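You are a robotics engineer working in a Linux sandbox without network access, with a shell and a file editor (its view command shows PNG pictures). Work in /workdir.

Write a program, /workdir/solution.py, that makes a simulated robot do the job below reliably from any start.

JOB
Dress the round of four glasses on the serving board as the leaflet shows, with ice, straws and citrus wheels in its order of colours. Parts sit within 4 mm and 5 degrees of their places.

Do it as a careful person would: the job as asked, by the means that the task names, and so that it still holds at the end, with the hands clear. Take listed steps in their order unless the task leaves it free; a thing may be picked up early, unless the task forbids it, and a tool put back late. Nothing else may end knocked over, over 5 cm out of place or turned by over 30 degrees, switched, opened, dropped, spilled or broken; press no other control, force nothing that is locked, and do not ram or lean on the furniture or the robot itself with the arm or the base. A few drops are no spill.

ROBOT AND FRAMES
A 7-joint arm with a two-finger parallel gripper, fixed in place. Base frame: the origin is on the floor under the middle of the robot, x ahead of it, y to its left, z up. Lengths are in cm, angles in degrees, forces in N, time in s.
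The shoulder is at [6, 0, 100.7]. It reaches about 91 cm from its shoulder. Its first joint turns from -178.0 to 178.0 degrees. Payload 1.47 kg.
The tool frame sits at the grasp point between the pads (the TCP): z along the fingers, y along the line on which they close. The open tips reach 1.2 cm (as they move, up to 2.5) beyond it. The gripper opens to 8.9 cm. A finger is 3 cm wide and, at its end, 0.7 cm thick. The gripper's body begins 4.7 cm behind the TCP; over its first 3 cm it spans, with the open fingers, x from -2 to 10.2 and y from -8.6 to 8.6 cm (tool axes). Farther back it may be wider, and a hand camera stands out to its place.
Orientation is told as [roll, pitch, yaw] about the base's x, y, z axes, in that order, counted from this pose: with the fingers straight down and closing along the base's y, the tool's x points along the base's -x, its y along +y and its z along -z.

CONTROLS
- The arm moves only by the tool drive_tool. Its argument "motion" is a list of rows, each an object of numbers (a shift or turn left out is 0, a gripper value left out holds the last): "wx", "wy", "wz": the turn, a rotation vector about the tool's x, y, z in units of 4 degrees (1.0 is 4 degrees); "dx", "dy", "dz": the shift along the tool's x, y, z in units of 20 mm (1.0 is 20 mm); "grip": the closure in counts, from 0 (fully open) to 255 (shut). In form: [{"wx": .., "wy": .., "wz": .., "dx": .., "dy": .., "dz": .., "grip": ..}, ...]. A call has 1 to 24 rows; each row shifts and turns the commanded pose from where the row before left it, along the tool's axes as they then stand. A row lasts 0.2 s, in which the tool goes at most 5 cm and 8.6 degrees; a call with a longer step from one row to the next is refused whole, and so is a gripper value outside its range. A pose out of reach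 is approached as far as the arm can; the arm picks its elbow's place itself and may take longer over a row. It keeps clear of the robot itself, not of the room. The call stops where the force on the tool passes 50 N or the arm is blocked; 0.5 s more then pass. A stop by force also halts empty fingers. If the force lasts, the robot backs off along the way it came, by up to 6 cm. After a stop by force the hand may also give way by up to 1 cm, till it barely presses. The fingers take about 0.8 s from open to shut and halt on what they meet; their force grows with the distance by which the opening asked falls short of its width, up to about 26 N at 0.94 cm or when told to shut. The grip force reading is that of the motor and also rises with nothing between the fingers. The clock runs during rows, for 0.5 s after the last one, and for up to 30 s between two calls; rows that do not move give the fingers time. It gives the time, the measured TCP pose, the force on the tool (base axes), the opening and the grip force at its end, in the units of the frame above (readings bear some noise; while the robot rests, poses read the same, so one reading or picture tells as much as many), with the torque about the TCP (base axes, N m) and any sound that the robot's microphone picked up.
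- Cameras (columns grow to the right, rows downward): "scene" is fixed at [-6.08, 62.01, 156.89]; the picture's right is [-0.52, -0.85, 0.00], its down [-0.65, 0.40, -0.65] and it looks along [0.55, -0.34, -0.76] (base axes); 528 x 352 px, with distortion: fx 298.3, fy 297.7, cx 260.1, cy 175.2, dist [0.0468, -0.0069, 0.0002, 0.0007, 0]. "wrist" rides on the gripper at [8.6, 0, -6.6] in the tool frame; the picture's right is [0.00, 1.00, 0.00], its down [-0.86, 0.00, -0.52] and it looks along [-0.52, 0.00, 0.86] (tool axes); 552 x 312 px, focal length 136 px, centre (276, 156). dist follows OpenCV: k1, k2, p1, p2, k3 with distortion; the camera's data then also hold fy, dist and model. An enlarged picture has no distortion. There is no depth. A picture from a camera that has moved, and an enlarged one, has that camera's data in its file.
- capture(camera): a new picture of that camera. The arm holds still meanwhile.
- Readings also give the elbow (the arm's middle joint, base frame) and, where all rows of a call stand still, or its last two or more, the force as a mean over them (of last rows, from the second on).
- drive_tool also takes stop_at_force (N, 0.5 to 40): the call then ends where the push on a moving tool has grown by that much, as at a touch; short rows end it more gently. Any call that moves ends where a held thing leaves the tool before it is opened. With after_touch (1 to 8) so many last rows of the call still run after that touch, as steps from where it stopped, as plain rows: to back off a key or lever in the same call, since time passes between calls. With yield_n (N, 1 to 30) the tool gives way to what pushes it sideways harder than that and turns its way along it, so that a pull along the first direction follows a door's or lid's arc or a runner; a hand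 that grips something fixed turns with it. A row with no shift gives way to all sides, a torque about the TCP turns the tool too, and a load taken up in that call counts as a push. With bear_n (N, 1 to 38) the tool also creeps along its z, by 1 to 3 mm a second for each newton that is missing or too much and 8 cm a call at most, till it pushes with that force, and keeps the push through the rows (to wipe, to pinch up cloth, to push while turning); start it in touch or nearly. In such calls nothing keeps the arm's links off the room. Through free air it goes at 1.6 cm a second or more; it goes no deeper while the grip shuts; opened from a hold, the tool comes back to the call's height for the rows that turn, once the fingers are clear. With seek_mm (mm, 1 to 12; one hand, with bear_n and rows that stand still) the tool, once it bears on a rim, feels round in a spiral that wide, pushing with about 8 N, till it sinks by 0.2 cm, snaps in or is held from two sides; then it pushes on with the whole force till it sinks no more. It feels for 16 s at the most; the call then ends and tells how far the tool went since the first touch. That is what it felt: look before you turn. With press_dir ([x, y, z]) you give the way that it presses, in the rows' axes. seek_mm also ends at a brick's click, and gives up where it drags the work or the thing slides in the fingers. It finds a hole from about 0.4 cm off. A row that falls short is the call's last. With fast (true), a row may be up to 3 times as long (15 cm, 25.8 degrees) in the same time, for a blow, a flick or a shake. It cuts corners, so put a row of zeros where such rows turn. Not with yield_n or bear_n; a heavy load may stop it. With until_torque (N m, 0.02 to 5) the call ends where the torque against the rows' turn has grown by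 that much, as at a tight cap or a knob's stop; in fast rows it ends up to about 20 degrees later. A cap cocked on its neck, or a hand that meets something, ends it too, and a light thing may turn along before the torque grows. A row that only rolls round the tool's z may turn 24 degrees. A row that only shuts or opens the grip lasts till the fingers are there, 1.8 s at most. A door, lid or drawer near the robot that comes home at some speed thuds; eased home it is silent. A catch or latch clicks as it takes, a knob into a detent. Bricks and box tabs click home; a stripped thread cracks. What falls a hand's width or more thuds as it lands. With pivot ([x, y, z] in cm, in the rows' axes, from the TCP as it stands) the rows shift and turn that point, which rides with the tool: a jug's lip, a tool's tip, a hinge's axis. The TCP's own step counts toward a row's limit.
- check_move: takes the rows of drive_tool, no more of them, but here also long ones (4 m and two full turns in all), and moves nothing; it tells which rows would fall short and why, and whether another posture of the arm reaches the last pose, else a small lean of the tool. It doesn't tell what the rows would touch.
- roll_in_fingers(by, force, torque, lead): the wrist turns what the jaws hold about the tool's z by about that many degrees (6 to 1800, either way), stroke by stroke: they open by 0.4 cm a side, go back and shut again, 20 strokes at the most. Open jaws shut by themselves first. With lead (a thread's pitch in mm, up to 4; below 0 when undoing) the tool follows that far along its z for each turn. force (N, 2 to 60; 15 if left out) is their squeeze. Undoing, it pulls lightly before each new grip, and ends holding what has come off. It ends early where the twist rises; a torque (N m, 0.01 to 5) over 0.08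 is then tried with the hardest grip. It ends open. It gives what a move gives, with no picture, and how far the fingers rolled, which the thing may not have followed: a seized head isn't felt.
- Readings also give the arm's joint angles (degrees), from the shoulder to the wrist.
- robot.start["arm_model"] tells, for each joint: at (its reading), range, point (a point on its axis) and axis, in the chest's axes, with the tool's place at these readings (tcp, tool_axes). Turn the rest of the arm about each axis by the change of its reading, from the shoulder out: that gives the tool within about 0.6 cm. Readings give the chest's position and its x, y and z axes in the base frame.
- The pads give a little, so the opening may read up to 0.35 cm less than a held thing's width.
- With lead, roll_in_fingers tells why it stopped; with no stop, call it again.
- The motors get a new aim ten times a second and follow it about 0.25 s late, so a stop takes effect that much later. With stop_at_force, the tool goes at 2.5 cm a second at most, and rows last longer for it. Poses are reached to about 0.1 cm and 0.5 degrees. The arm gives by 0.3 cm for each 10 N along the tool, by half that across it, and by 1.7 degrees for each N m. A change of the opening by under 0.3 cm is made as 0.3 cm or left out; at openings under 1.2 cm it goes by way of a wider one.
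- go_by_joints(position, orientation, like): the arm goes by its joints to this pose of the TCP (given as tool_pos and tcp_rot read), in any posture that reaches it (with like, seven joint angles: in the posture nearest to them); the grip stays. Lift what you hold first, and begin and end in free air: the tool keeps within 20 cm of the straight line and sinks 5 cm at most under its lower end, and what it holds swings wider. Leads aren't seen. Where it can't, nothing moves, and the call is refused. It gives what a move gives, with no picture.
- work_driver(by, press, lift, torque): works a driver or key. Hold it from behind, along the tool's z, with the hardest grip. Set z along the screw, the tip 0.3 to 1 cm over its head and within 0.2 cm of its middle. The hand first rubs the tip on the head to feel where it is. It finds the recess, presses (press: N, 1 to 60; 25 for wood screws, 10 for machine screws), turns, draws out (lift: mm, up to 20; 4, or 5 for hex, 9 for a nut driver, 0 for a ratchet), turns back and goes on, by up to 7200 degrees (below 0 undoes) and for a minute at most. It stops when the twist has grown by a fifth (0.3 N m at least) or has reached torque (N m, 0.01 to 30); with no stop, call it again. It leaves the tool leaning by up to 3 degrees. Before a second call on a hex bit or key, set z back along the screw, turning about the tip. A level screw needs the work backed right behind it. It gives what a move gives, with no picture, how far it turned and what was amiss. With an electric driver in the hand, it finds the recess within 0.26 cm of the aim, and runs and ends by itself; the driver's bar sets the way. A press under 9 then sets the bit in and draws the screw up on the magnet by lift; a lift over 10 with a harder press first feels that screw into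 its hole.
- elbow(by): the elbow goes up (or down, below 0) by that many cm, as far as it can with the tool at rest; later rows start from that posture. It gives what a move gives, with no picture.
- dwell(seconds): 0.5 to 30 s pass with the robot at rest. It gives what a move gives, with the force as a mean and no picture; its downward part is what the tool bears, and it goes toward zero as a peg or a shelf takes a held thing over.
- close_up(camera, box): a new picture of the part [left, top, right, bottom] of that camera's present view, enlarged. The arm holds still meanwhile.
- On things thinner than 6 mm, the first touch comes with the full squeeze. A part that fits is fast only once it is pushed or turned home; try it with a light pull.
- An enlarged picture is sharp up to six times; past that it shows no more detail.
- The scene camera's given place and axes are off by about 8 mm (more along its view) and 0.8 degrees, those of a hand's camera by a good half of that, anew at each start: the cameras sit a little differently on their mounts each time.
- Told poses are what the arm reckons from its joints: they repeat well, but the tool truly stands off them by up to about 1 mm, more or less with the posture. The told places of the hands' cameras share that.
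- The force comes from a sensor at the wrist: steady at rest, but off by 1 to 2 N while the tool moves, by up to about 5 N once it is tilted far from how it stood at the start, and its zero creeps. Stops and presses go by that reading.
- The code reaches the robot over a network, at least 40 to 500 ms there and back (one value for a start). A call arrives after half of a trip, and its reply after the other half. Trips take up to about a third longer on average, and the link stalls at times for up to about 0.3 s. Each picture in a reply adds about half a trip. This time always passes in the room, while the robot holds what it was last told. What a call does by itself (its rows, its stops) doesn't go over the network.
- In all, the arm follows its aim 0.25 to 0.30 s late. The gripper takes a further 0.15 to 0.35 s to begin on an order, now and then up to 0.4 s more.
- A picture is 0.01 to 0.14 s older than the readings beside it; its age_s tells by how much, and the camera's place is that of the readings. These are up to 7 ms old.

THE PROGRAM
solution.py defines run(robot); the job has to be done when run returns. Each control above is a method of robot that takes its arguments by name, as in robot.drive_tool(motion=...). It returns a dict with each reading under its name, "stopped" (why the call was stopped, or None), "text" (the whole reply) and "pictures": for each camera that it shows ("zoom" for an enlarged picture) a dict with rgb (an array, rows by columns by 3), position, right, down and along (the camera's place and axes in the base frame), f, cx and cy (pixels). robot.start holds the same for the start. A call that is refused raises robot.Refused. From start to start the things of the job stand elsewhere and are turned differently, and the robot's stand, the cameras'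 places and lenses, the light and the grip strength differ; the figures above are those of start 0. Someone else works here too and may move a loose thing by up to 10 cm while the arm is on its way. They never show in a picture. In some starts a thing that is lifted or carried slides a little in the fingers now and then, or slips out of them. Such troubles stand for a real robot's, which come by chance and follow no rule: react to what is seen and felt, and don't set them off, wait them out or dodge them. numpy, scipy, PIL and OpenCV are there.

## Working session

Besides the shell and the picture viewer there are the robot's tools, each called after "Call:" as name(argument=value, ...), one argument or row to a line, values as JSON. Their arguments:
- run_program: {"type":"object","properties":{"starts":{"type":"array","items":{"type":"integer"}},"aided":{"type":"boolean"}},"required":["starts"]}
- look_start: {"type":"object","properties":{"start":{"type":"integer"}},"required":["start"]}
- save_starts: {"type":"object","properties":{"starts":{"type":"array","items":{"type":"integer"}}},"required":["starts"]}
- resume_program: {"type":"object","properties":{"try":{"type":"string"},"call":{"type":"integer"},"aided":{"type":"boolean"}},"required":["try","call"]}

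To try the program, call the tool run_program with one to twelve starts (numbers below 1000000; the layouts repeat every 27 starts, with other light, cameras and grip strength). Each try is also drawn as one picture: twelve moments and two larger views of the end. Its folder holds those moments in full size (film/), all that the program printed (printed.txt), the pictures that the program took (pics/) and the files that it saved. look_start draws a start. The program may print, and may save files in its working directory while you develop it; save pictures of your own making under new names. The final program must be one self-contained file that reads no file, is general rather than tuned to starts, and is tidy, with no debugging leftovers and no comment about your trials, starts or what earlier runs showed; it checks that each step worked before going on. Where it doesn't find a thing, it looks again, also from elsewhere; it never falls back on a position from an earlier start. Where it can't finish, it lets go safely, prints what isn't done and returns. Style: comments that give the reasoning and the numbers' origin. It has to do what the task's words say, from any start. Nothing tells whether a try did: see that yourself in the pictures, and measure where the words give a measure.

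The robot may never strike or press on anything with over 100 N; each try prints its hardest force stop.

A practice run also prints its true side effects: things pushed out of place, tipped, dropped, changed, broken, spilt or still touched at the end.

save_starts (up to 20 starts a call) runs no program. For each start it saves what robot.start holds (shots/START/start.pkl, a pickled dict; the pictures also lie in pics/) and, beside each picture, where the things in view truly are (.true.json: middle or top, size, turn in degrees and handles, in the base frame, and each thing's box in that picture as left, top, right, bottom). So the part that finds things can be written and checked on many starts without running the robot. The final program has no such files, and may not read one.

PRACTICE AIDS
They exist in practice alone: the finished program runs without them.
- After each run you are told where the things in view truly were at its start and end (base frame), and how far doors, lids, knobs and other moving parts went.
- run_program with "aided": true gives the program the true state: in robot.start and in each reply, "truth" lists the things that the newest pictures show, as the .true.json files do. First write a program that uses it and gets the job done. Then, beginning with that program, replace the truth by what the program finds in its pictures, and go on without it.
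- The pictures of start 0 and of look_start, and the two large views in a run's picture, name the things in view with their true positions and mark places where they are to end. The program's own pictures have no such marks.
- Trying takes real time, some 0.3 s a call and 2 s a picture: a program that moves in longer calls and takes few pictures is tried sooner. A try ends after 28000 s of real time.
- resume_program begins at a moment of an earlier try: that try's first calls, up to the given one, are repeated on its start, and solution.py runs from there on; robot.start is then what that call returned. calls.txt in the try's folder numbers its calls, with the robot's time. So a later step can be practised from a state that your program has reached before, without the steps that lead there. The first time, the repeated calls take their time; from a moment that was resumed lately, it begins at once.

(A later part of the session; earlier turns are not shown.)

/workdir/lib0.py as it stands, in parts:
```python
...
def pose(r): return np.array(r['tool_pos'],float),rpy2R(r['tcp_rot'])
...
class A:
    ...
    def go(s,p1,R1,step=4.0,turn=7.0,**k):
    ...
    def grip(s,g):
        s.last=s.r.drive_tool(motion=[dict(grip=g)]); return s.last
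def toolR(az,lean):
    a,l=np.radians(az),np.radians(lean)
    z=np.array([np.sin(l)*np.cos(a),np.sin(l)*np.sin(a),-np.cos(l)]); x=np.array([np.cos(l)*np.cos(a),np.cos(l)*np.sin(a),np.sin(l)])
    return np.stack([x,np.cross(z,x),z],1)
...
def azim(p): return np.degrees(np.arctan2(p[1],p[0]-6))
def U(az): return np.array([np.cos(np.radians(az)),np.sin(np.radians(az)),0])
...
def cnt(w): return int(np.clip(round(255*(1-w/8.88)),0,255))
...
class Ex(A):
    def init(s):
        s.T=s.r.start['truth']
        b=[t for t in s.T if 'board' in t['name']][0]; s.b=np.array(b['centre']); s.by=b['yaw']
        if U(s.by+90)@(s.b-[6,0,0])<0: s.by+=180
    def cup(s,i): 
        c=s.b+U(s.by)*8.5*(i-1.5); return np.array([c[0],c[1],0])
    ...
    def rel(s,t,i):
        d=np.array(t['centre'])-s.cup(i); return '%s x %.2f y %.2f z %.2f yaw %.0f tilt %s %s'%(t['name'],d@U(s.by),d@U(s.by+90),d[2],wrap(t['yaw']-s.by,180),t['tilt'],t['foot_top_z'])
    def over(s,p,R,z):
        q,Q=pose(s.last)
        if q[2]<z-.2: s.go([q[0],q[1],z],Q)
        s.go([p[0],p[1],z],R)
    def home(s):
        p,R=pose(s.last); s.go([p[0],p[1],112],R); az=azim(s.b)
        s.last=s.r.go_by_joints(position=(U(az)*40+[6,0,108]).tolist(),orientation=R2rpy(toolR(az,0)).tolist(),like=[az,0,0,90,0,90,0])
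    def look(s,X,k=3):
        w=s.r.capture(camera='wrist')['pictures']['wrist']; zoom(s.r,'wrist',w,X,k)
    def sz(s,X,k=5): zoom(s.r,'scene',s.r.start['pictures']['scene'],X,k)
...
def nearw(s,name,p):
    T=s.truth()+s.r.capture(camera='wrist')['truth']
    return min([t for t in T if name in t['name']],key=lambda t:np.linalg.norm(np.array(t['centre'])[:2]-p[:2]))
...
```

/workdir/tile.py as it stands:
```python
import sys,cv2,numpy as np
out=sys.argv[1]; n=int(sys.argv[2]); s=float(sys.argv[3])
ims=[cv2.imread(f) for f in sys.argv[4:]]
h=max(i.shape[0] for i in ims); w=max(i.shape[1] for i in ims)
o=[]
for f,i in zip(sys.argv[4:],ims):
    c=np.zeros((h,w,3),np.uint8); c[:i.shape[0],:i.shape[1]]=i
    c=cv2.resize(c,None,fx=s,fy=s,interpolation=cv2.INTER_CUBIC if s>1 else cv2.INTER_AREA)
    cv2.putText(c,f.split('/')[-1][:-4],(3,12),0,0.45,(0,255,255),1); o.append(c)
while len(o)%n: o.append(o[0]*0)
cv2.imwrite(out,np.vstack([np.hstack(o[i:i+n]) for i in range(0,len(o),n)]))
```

View /workdir/v/z.png

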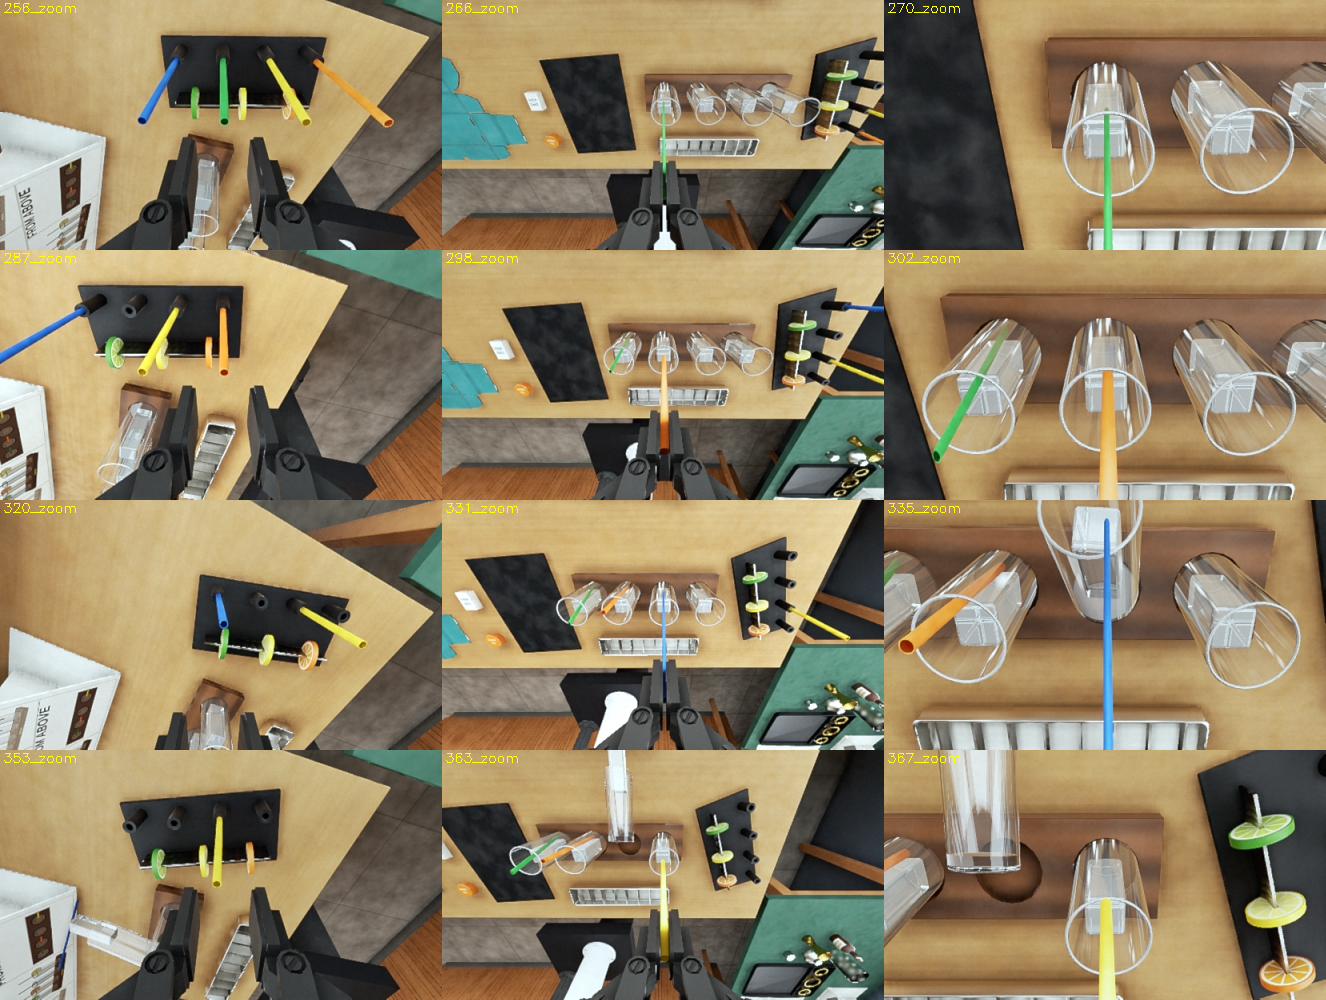

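```bash
cd /workdir; cat lib0.py > solution.py; cat >> solution.py <<'EOF'
def run(robot):
    a=Ex(robot); a.b=np.array([50.0,-12.5,75.1]); a.by=-90
    robot.start['pictures']['scene']=robot.capture(camera='scene')['pictures']['scene']
    S=[(52.7,-46.8),(41.2,-50.1),(58.5,-45.2),(47.0,-48.5)]
    f=lambda t,i:a.rel(t,i)[5:-12]
    for i,(s,yf,lean) in enumerate(zip(S,(1.95,1.85,2.1,1.9),(0,1.6,-3,1.2))):
        if i==2: continue
        c=np.array([s[0],s[1],93.8]); R=toolR(-47,15)
        a.over(c,R,102); a.grip(cnt(3)); a.go(c+Z*3,R); a.go(c,R); a.grip(cnt(.5))
        a.go(c+Z*7,R,step=1); a.go(c+Z*16,R); q=a.cup(i)+U(a.by+90)*yf; R=toolR(a.by+90,15)
        a.over(q,R,110); t=a.nearw('straw',q); print('held',f(t,i))
        q=q-(np.array(t['centre'])-q)*[1,1,0]; a.go(q+Z*109,R)
        a.go(q+Z*103,R,step=.4,stop_at_force=1.5); a.go(q+Z*96.5,R,step=1); a.go(q+Z*94.5,R,step=.15,stop_at_force=1.5)
        p,_=pose(a.last)
        if lean: 
            Q=Rot.from_rotvec(-U(a.by)*np.radians(lean)).as_matrix(); foot=p-Z*19; p=foot+Q@(p-foot); R=Q@R; a.go(p,R,step=.2)
        print('pre',f(a.nearw('straw',q),i)); a.grip(cnt(1.3)); a.go(p+Z*8,R,step=1); print('END',f(a.nearw('straw',q),i))
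    for i,n in ((0,'lime'),(1,'orange'),(3,'lemon')):
        c=np.array({'lime':[54.7,-39.0,78.4],'orange':[41.2,-42.8,78.4],'lemon':[48.0,-40.9,78.4]}[n]); R=toolR(16,0)
        c=np.array(a.nearw(n,c)['centre']); R=toolR(-74+(180 if 0 else 0),0)
        a.over(c,R,104); a.grip(cnt(3)); a.go(c+Z*12,R); a.look(c,3); a.go(c+Z*3.2,R); a.sz(c,6); a.grip(cnt(.5) if i<3 else 255); print('w',a.last['grip_width'],a.last['grasp_force'])
        a.go(c+Z*7,R,step=1); q=a.cup(i)+U(a.by)*2.65; R=toolR(a.by,0); a.over(q,R,104); a.go(q+Z*95,R); a.look(q+Z*90,2); t=a.nearw(n,q); print('held',f(t,i))
        a.go(q+Z*91,R,step=.15,stop_at_force=1.5); print(a.last['tool_pos'],a.last['contact_force']); print('pre',f(a.nearw(n,q),i)); a.sz(q+Z*90,6); p,_=pose(a.last)
        a.grip(cnt(1.5)); a.go(p+Z*10,R,step=1); print('END',f(a.nearw(n,q),i))
    robot.dwell(seconds=20)
    for i in (0,1,3):
        q=a.cup(i); a.go(q+Z*103-U(a.by+90)*3.9,toolR(a.by+90,31)); a.look(q+Z*88,4)
        print('FIN',[f(a.nearw(n,q),i) for n in ('straw','wheel')])
EOF
```

```text
(no output)
```

Call:
resume_program(
  try="011_start18",
  call=213,
  aided=true,
)

```text
start 18: the program ran to its end; ended at 517 s after 169 calls; force stops 0; side effects: none; picture: runs/013_start18/film.png
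truly, at the start (base frame, cm): serving board middle [50.0, -12.5, 75.1], turned -90.0 degrees; collins glass middle [28.5, 11.5, 80.7], turned -49.0 degrees; long ice block middle [28.3, -36.0, 78.4], turned -23.0 degrees; cocktail straw middle [52.7, -46.8, 84.3], turned 106.0 degrees; lime wheel middle [54.7, -39.0, 78.4], turned -74.0 degrees; collins glass middle [43.9, 19.2, 81.3], turned 57.0 degrees; long ice block middle [41.6, -15.8, 78.4], turned -62.0 degrees; cocktail straw middle [41.2, -50.1, 84.3], turned 106.0 degrees; orange wheel middle [41.2, -42.8, 78.4], turned -74.0 degrees; collins glass middle [62.7, 3.3, 80.7], turned -42.0 degrees; long ice block middle [57.9, -11.9, 78.4], turned 64.0 degrees; cocktail straw middle [58.5, -45.2, 84.3], turned 106.0 degrees; collins glass middle [55.5, 19.6, 81.3], turned 38.0 degrees; long ice block middle [25.6, 0.7, 78.4], turned 168.0 degrees; cocktail straw middle [47.0, -48.5, 84.3], turned 106.0 degrees; lemon wheel middle [48.0, -40.9, 78.4], turned -74.0 degrees
truly, at the end (base frame, cm): serving board middle [50.0, -12.5, 75.1], turned -90.0 degrees; collins glass middle [50.1, 0.1, 81.9], turned -76.0 degrees; cocktail straw middle [51.5, -1.2, 85.8], turned 152.0 degrees; lime wheel middle [50.1, 0.1, 87.6], turned 128.0 degrees; collins glass middle [50.2, -8.2, 81.9], turned 36.0 degrees; long ice block middle [50.0, -8.2, 80.8], turned 2.0 degrees; cocktail straw middle [51.9, -8.3, 85.9], turned 152.0 degrees; orange wheel middle [50.0, -10.7, 88.1], turned -90.0 degrees; collins glass middle [50.0, -16.8, 81.9], turned -46.0 degrees; long ice block middle [49.9, -16.8, 80.8], turned 91.0 degrees; cocktail straw middle [58.5, -45.2, 84.3], turned 106.0 degrees; collins glass middle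 [49.9, -25.4, 81.9], turned 16.0 degrees; long ice block middle [49.7, -25.1, 80.8], turned -180.0 degrees; cocktail straw middle [51.5, -25.1, 85.9], turned 145.0 degrees; lemon wheel middle [50.1, -27.9, 88.1], turned -90.0 degrees; ice rack middle [34.5, -12.5, 75.5], turned -90.0 degrees
held ail straw x -0.05 y 1.90 z 100.40 yaw 60 tilt 0 [
pre ail straw x -0.05 y 2.10 z 85.90 yaw 59 tilt 0 
END ail straw x 0.15 y 1.40 z 85.90 yaw 59 tilt 4 
held ail straw x -0.15 y 1.70 z 100.60 yaw 63 tilt 0 [
pre ail straw x 0.05 y 2.20 z 85.90 yaw 62 tilt 2 
END ail straw x 0.05 y 1.80 z 85.90 yaw 62 tilt 1 
held ail straw x -0.05 y 1.90 z 100.40 yaw 61 tilt 1 [
pre ail straw x -0.05 y 1.90 z 85.90 yaw 59 tilt 3 
END ail straw x -0.15 y 1.50 z 85.90 yaw 55 tilt 0 
w 0.68 6.0
held wheel x 2.45 y 0.60 z 93.90 yaw 1 tilt 2 
[50.54, -2.27, 97.23] [-0.4, -0.6, 7.3]
pre wheel x 2.45 y 0.70 z 94.20 yaw 1 tilt 2 
END wheel x 0.15 y 0.10 z 87.70 yaw 38 tilt 99 
w 0.56 21.2
held e wheel x 2.55 y 0.00 z 91.90 yaw 1 tilt 0 
[49.98, -10.86, 91.32] [0.3, 0.5, 0.0]
pre e wheel x 2.45 y 0.00 z 88.10 yaw 0 tilt 0 
END e wheel x 2.45 y 0.00 z 88.10 yaw 0 tilt 0 
w 0.48 24.5
held  wheel x 2.55 y 0.10 z 91.80 yaw 0 tilt 0 
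[50.02, -27.9, 91.28] [0.4, -0.1, -0.2]
pre  wheel x 2.65 y 0.10 z 88.10 yaw 0 tilt 0 
END  wheel x 2.65 y 0.10 z 88.10 yaw 0 tilt 0 
FIN ['ail straw x 1.45 y 1.50 z 85.80 yaw 62 tilt 10 ', 'wheel x 0.15 y 0.10 z 87.60 yaw 38 tilt 99 ']
FIN ['ail straw x 0.05 y 1.90 z 85.90 yaw 62 tilt 0 ', 'e wheel x 2.45 y 0.00 z 88.10 yaw 0 tilt 0 ']
FIN ['ail straw x -0.15 y 1.50 z 85.90 yaw 55 tilt 0 ', ' wheel x 2.65 y 0.10 z 88.10 yaw 0 tilt 0 ']
```

```bash
cd /workdir; P=(runs/013_start18/pics/*zoom.png); echo ${#P[@]}; python3 tile.py v/z.png 4 0.75 ${P[@]:0:15}
```

```text
15
```

View /workdir/v/z.png

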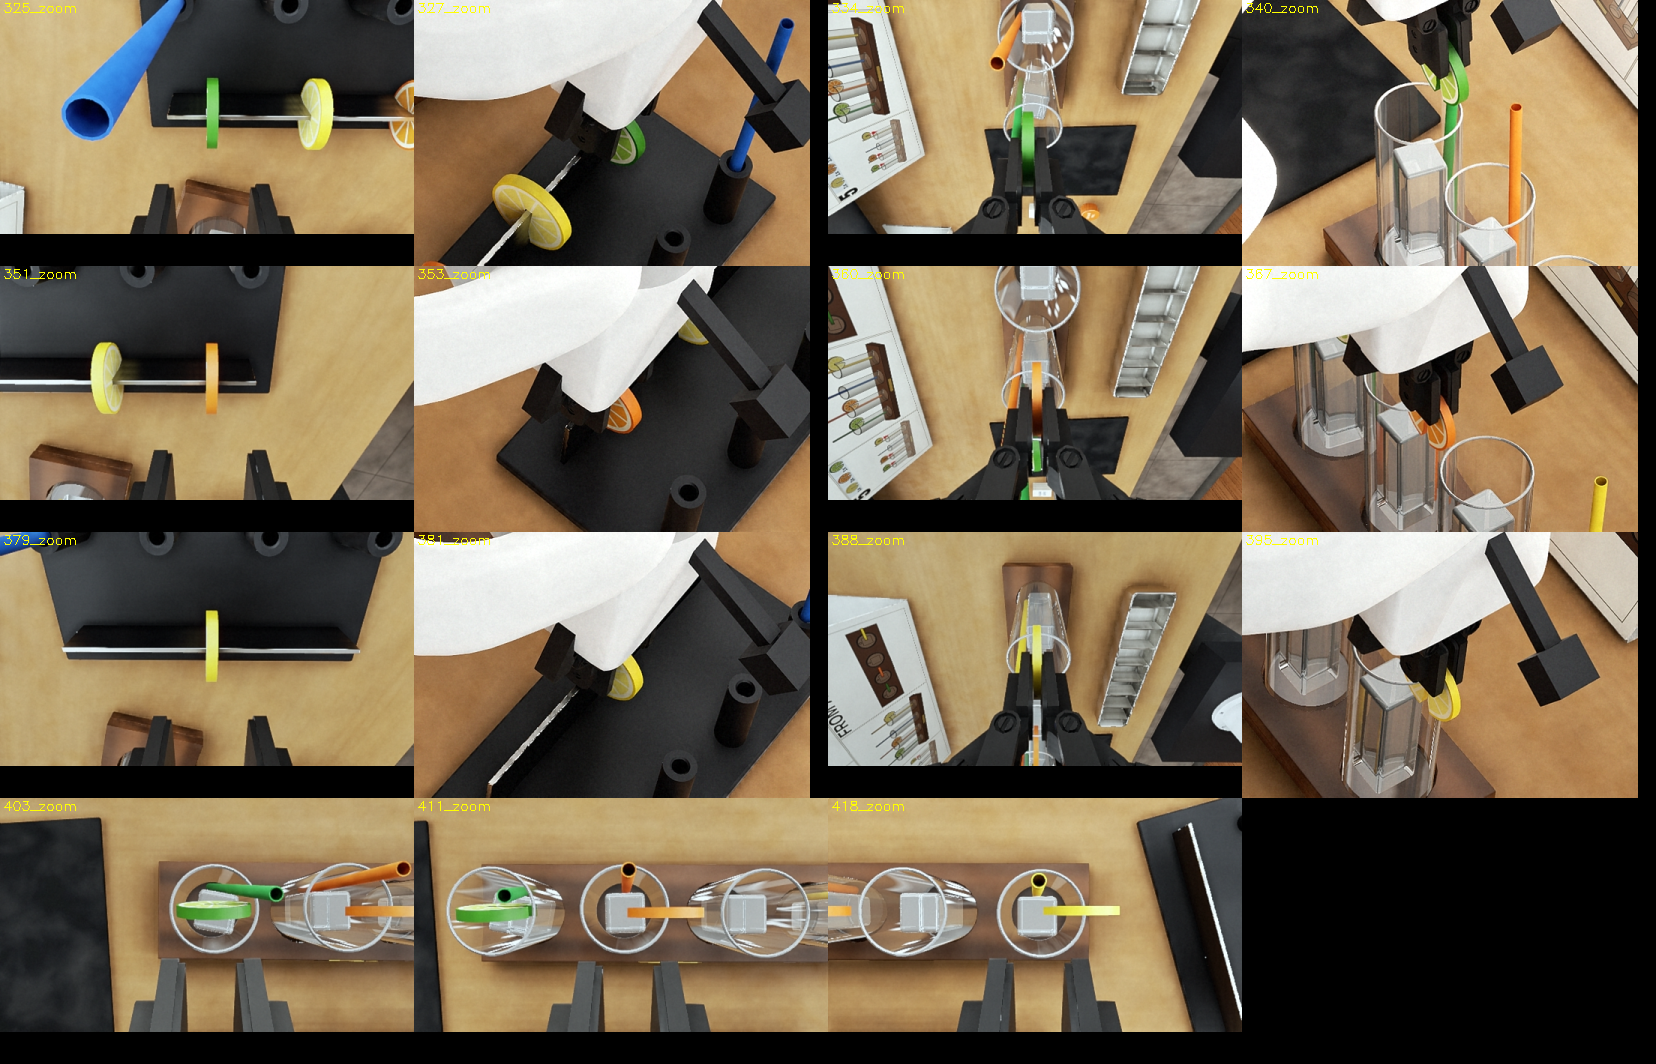

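```bash
cd /workdir; cat runs/013_start18/pics/325_zoom.json; echo; cat lib0.py > solution.py; cat >> solution.py <<'EOF'
CAM=np.array([8.6,0,-6.6]); CAX=np.array([[0,1,0],[-.8555,0,-.5179],[-.5179,0,.8555]])
def run(robot):
    a=Ex(robot); a.init(); a.home(); out=[]
    ex,ey=U(a.by),U(a.by+90); B=a.b*[1,1,0]
    W=lambda x,y,z:B+ex*x+ey*y+Z*z
    def view(tag,cam,az,lean,X,k):
        R=toolR(az,lean); a.go(cam-R@CAM,R); p,R=pose(a.last)
        d=CAX@(R.T@(X-p)-CAM); u=276+135.7*d[0]/d[2]; v=156+135.7*d[1]/d[2]
        l=int(np.clip(u-276/k,0,552-552/k)); t=int(np.clip(v-156/k,0,312-312/k))
        r=robot.close_up(camera='wrist',box=[l,t,int(l+552/k),int(t+312/k)])
        z=dict(r['pictures']['zoom']); z['rgb']=cv2.imencode('.png',z['rgb'])[1]
        out.append(dict(tag=tag,pic=z,truth=r['truth'],X=X,box=(l,t,k),pose=(p,R),want=cam-toolR(az,lean)@CAM,q=a.last['joint angles']))
    y=a.by+90; c=W(0,0,76.2)
    view('cal',W(0,-3,110),y,31,c,2.4)
    view('cal',W(8,-2,112),y-70,31,c,2)
    view('cal',W(0,-1,108),y,0,c,2)
    view('cal',W(-8,-2,112),y+70,31,c,2)
    view('cal',W(0,-14,112),y,58,c,2.4)
    view('leaf',W(-5,-2,115),y,58,W(-5,30,87),2.4)
    for x,yy,Y in ((-34,2,6),(-34,-18,-9),(-12,-12,-2),(12,-12,-2),(32,-10,-2)):
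        view('survey',W(x,yy,120),y,36,W(x,Y,80),2)
    for t in a.T:
        if 'glass' in t['name'] or 'ice b' in t['name']:
            c=np.array(t['centre']); top=np.array([c[0],c[1],t['foot_top_z'][1]]); az=azim(c); r=np.hypot(c[0]-6,c[1])
            back=max(0,r-74); lean=31+np.clip(r-66,0,18)
            for s,b in ((-7,2),(7,2),(0,10)) if 'glass' in t['name'] else ((-6,2),(6,5)):
                cam=top+U(az+90)*s-U(az)*(b+back); cam[2]=107.5
                view(t['name'],cam,az,lean,top,4)
    c=np.array([t for t in a.T if 'lemon' in t['name']][0]['centre']); az=azim(c)
    for s in (-8,8):
        cam=c+U(az+90)*s-U(az)*2; cam[2]=116; view('rack',cam,az,35,c+ex*3+Z*5,2.4)
    pickle.dump(dict(views=out,T=a.T,by=a.by,start={k:v for k,v in robot.start.items() if k!='truth'}),open('data.pkl','wb'))
    print(max(np.linalg.norm(v['want']-v['pose'][0]) for v in out))
EOF
```

```text
{"position": [57.21, -47.37, 97.12], "right": [-0.96, -0.2799, 0.0063], "down": [-0.2363, 0.822, 0.5182], "along": [-0.1502, 0.496, -0.8553], "f": 407.2, "cx": 279.0, "cy": 201.0, "age_s": 0.095}
```

Call:
run_program(
  starts=[1,3],
  aided=true,
)

```text
start 1: the program ran to its end; ended at 82 s after 68 calls; force stops 0; side effects: none; picture: runs/014_start1/film.png
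truly, at the start (base frame, cm): serving board middle [67.5, -3.6, 75.1], turned 95.0 degrees; collins glass middle [77.3, 19.7, 81.0], turned -146.0 degrees; long ice block middle [55.4, 12.5, 78.4], turned 80.0 degrees; cocktail straw middle [57.9, -35.9, 84.3], turned 86.0 degrees; lime wheel middle [62.3, -29.2, 78.4], turned -94.0 degrees; collins glass middle [57.9, 33.3, 81.3], turned 90.0 degrees; long ice block middle [42.7, -4.8, 78.4], turned 15.0 degrees; cocktail straw middle [45.9, -35.0, 84.3], turned 86.0 degrees; orange wheel middle [48.4, -28.2, 78.4], turned -94.0 degrees; collins glass middle [65.8, 21.7, 81.3], turned -21.0 degrees; long ice block middle [43.8, -21.2, 78.4], turned 117.0 degrees; cocktail straw middle [63.8, -36.3, 84.3], turned 86.0 degrees; collins glass middle [81.0, 32.6, 80.7], turned -75.0 degrees; long ice block middle [57.1, -8.8, 78.4], turned -102.0 degrees; cocktail straw middle [51.9, -35.5, 84.3], turned 86.0 degrees; lemon wheel middle [55.4, -28.7, 78.4], turned -94.0 degrees
truly, at the end (base frame, cm): serving board middle [67.5, -3.6, 75.1], turned 95.0 degrees; collins glass middle [77.3, 19.7, 81.0], turned -146.0 degrees; long ice block middle [55.4, 12.5, 78.4], turned 80.0 degrees; cocktail straw middle [57.9, -35.9, 84.3], turned 86.0 degrees; lime wheel middle [62.3, -29.2, 78.4], turned -94.0 degrees; collins glass middle [57.9, 33.3, 81.3], turned 90.0 degrees; long ice block middle [42.7, -4.8, 78.4], turned 15.0 degrees; cocktail straw middle [45.9, -35.0, 84.3], turned 86.0 degrees; orange wheel middle [48.4, -28.2, 78.4], turned -94.0 degrees; collins glass middle [65.8, 21.7, 81.3], turned -21.0 degrees; long ice block middle [43.8, -21.2, 78.4], turned 117.0 degrees; cocktail straw middle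 [63.8, -36.3, 84.3], turned 86.0 degrees; collins glass middle [81.0, 32.6, 80.7], turned -75.0 degrees; long ice block middle [57.1, -8.8, 78.4], turned -102.0 degrees; cocktail straw middle [51.9, -35.5, 84.3], turned 86.0 degrees; lemon wheel middle [55.4, -28.7, 78.4], turned -94.0 degrees
0.20415396297776825

start 3: the program ran to its end; ended at 101 s after 68 calls; force stops 0; side effects: none; picture: runs/014_start3/film.png
truly, at the start (base frame, cm): serving board middle [41.0, 38.2, 75.1], turned -47.0 degrees; collins glass middle [24.3, 55.7, 81.3], turned 170.0 degrees; long ice block middle [32.2, 33.0, 78.4], turned 110.0 degrees; cocktail straw middle [70.3, 16.8, 84.3], turned 140.0 degrees; lime wheel middle [67.5, 24.3, 78.4], turned -40.0 degrees; collins glass middle [15.5, 63.8, 81.3], turned -63.0 degrees; long ice block middle [9.8, 40.4, 75.4], turned 43.0 degrees; cocktail straw middle [62.6, 7.6, 84.3], turned 140.0 degrees; orange wheel middle [58.5, 13.6, 78.4], turned -40.0 degrees; collins glass middle [8.4, 54.2, 81.3], turned -7.0 degrees; long ice block middle [51.2, 1.8, 78.4], turned -11.0 degrees; cocktail straw middle [74.2, 21.4, 84.3], turned 140.0 degrees; collins glass middle [28.3, 67.4, 81.3], turned 11.0 degrees; long ice block middle [47.8, 46.7, 78.4], turned -152.0 degrees; cocktail straw middle [66.5, 12.2, 84.3], turned 140.0 degrees; lemon wheel middle [63.0, 19.0, 78.4], turned -40.0 degrees
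truly, at the end (base frame, cm): serving board middle [41.0, 38.2, 75.1], turned -47.0 degrees; collins glass middle [24.3, 55.7, 81.3], turned 170.0 degrees; long ice block middle [32.2, 33.0, 78.4], turned 110.0 degrees; cocktail straw middle [70.3, 16.8, 84.3], turned 140.0 degrees; lime wheel middle [67.5, 24.3, 78.4], turned -40.0 degrees; collins glass middle [15.5, 63.8, 81.3], turned -63.0 degrees; long ice block middle [9.8, 40.4, 75.4], turned 43.0 degrees; cocktail straw middle [62.6, 7.6, 84.3], turned 140.0 degrees; orange wheel middle [58.5, 13.6, 78.4], turned -40.0 degrees; collins glass middle [8.4, 54.2, 81.3], turned -7.0 degrees; long ice block middle [51.2, 1.8, 78.4], turned -11.0 degrees; cocktail straw middle [74.2, 21.4, 84.3], turned 140.0 degrees; collins glass middle [28.3, 67.4, 81.3], turned 11.0 degrees; long ice block middle [47.8, 46.7, 78.4], turned -152.0 degrees; cocktail straw middle [66.5, 12.2, 84.3], turned 140.0 degrees; lemon wheel middle [63.0, 19.0, 78.4], turned -40.0 degrees
0.3927070788559936
```

```bash
cd /workdir
cat > ds.py <<'EOF'
import pickle,glob,cv2,numpy as np
def load(s):
    f=sorted(glob.glob(f'runs/01[45]_start{s}/data.pkl'))[-1]; D=pickle.load(open(f,'rb'))
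    for v in D['views']: v['pic']['rgb']=cv2.imdecode(v['pic']['rgb'],1)
    return D
def starts(): return sorted(int(f.split('start')[1].split('/')[0]) for f in glob.glob('runs/01[45]_start*/data.pkl'))
def sheet(out,ims,n=3,s=1.):
    h=max(i.shape[0] for i in ims); w=max(i.shape[1] for i in ims); o=[]
    for i in ims:
        if i.ndim==2: i=np.dstack([i]*3)
        c=np.zeros((h,w,3),np.uint8); c[:i.shape[0],:i.shape[1]]=np.clip(i,0,255); o.append(c)
    while len(o)%n: o.append(o[0]*0)
    m=np.vstack([np.hstack(o[i:i+n]) for i in range(0,len(o),n)])
    cv2.imwrite(out,cv2.resize(m,None,fx=s,fy=s,interpolation=cv2.INTER_AREA if s<=1 else cv2.INTER_CUBIC)[:,:,::-1])
EOF
python3 -c "
from ds import *
D=load(1); V=D['views']
sheet('v/z.png',[v['pic']['rgb'] for v in V[:11]+V[-1:]],3,.9)
for v in V[:4]: print(v['box'],v['pic']['f'],v['pic']['cx'],v['pic']['cy'],v['pic']['rgb'].shape,v['q'])
"
```

```text
(160, 78, 2.4) 325.8 278.4 187.2 (312, 552, 3) [-1.3, -4.2, -4.0, 128.4, 11.3, 25.7, -19.2]
(120, 102, 2) 271.5 312.0 108.0 (312, 552, 3) [0.0, 11.8, 1.5, 100.5, -33.6, 58.6, 81.8]
(137, 0, 2) 271.5 278.0 312.0 (312, 552, 3) [-10.2, 8.4, 5.8, 99.1, -1.0, 72.2, -9.2]
(155, 103, 2) 271.5 242.0 106.0 (312, 552, 3) [-20.7, 16.9, 11.6, 92.4, 29.2, 70.5, -94.4]
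```

View /workdir/v/z.png

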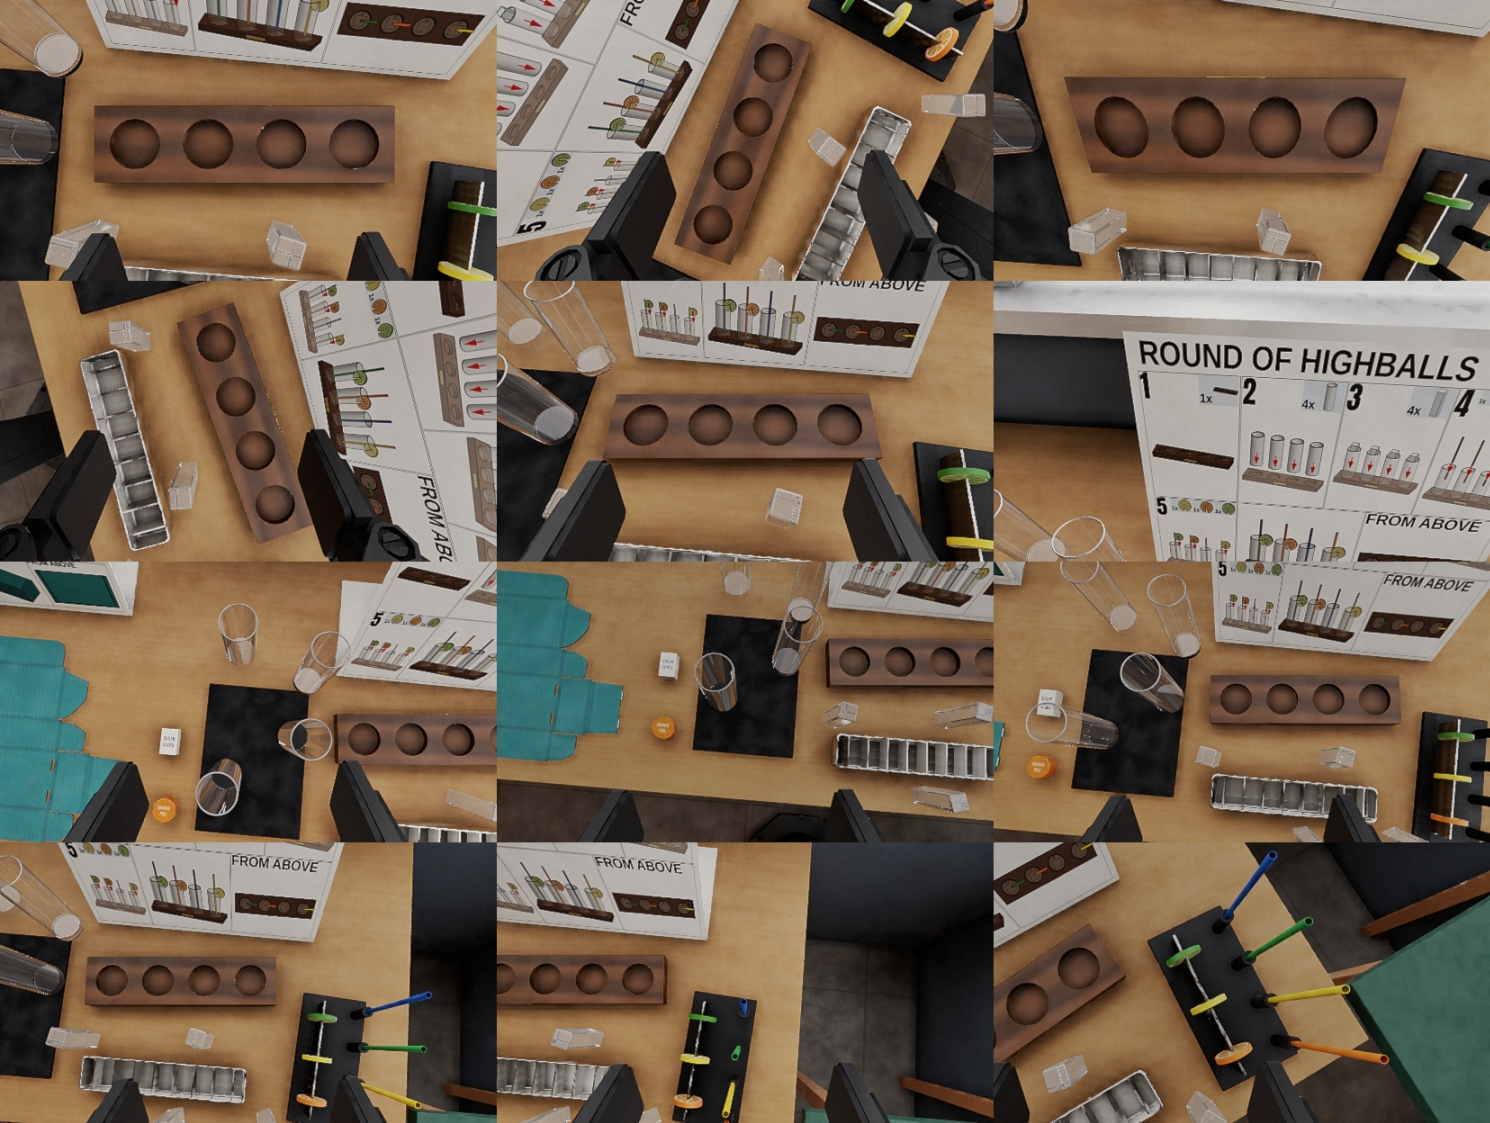

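```bash
cd /workdir
python3 - <<'EOF'
s=open('solution.py').read()
a=s.index("    view('cal',W(0,-3"); b=s.index("    for t in a.T:\n        if 'glass'")
s=s[:a]+"""    view('cal',W(0,0,110),y,15,c,2.4)
    view('cal',W(-12,-4,112),y-75,25,c,2)
    view('cal',W(0,10,110),y,5,c,2.4)
    view('cal',W(12,-4,112),y+75,25,c,2)
    view('cal',W(22,-8,108),y+60,48,c,2)
    view('cal',W(0,-18,110),y,35,c,2.4)
    view('cal',W(-22,-8,108),y-60,48,c,2)
    view('leaf',W(-5,0,114),y,50,W(-5,30,87),2)
    for x,yy,Y in ((-32,4,9),(-32,-16,-12),(-8,-10,-4),(12,-10,-4),(32,-10,-4)):
        view('survey',W(x,yy,121),y,20,W(x,Y,80),2)
"""+s[b:]
s=s.replace("lean=31+np.clip(r-66,0,18)","lean=24+np.clip(r-64,0,20)")
s=s.replace("view('rack',cam,az,35,","view('rack',cam,az,22,")
s=s.replace("t=int(np.clip(v-156/k,0,312-312/k))","t=int(np.clip(v-156/k,0,182-312/k))")
open('solution.py','w').write(s)
EOF
cp solution.py collect.py
```

```text
(no output)
```

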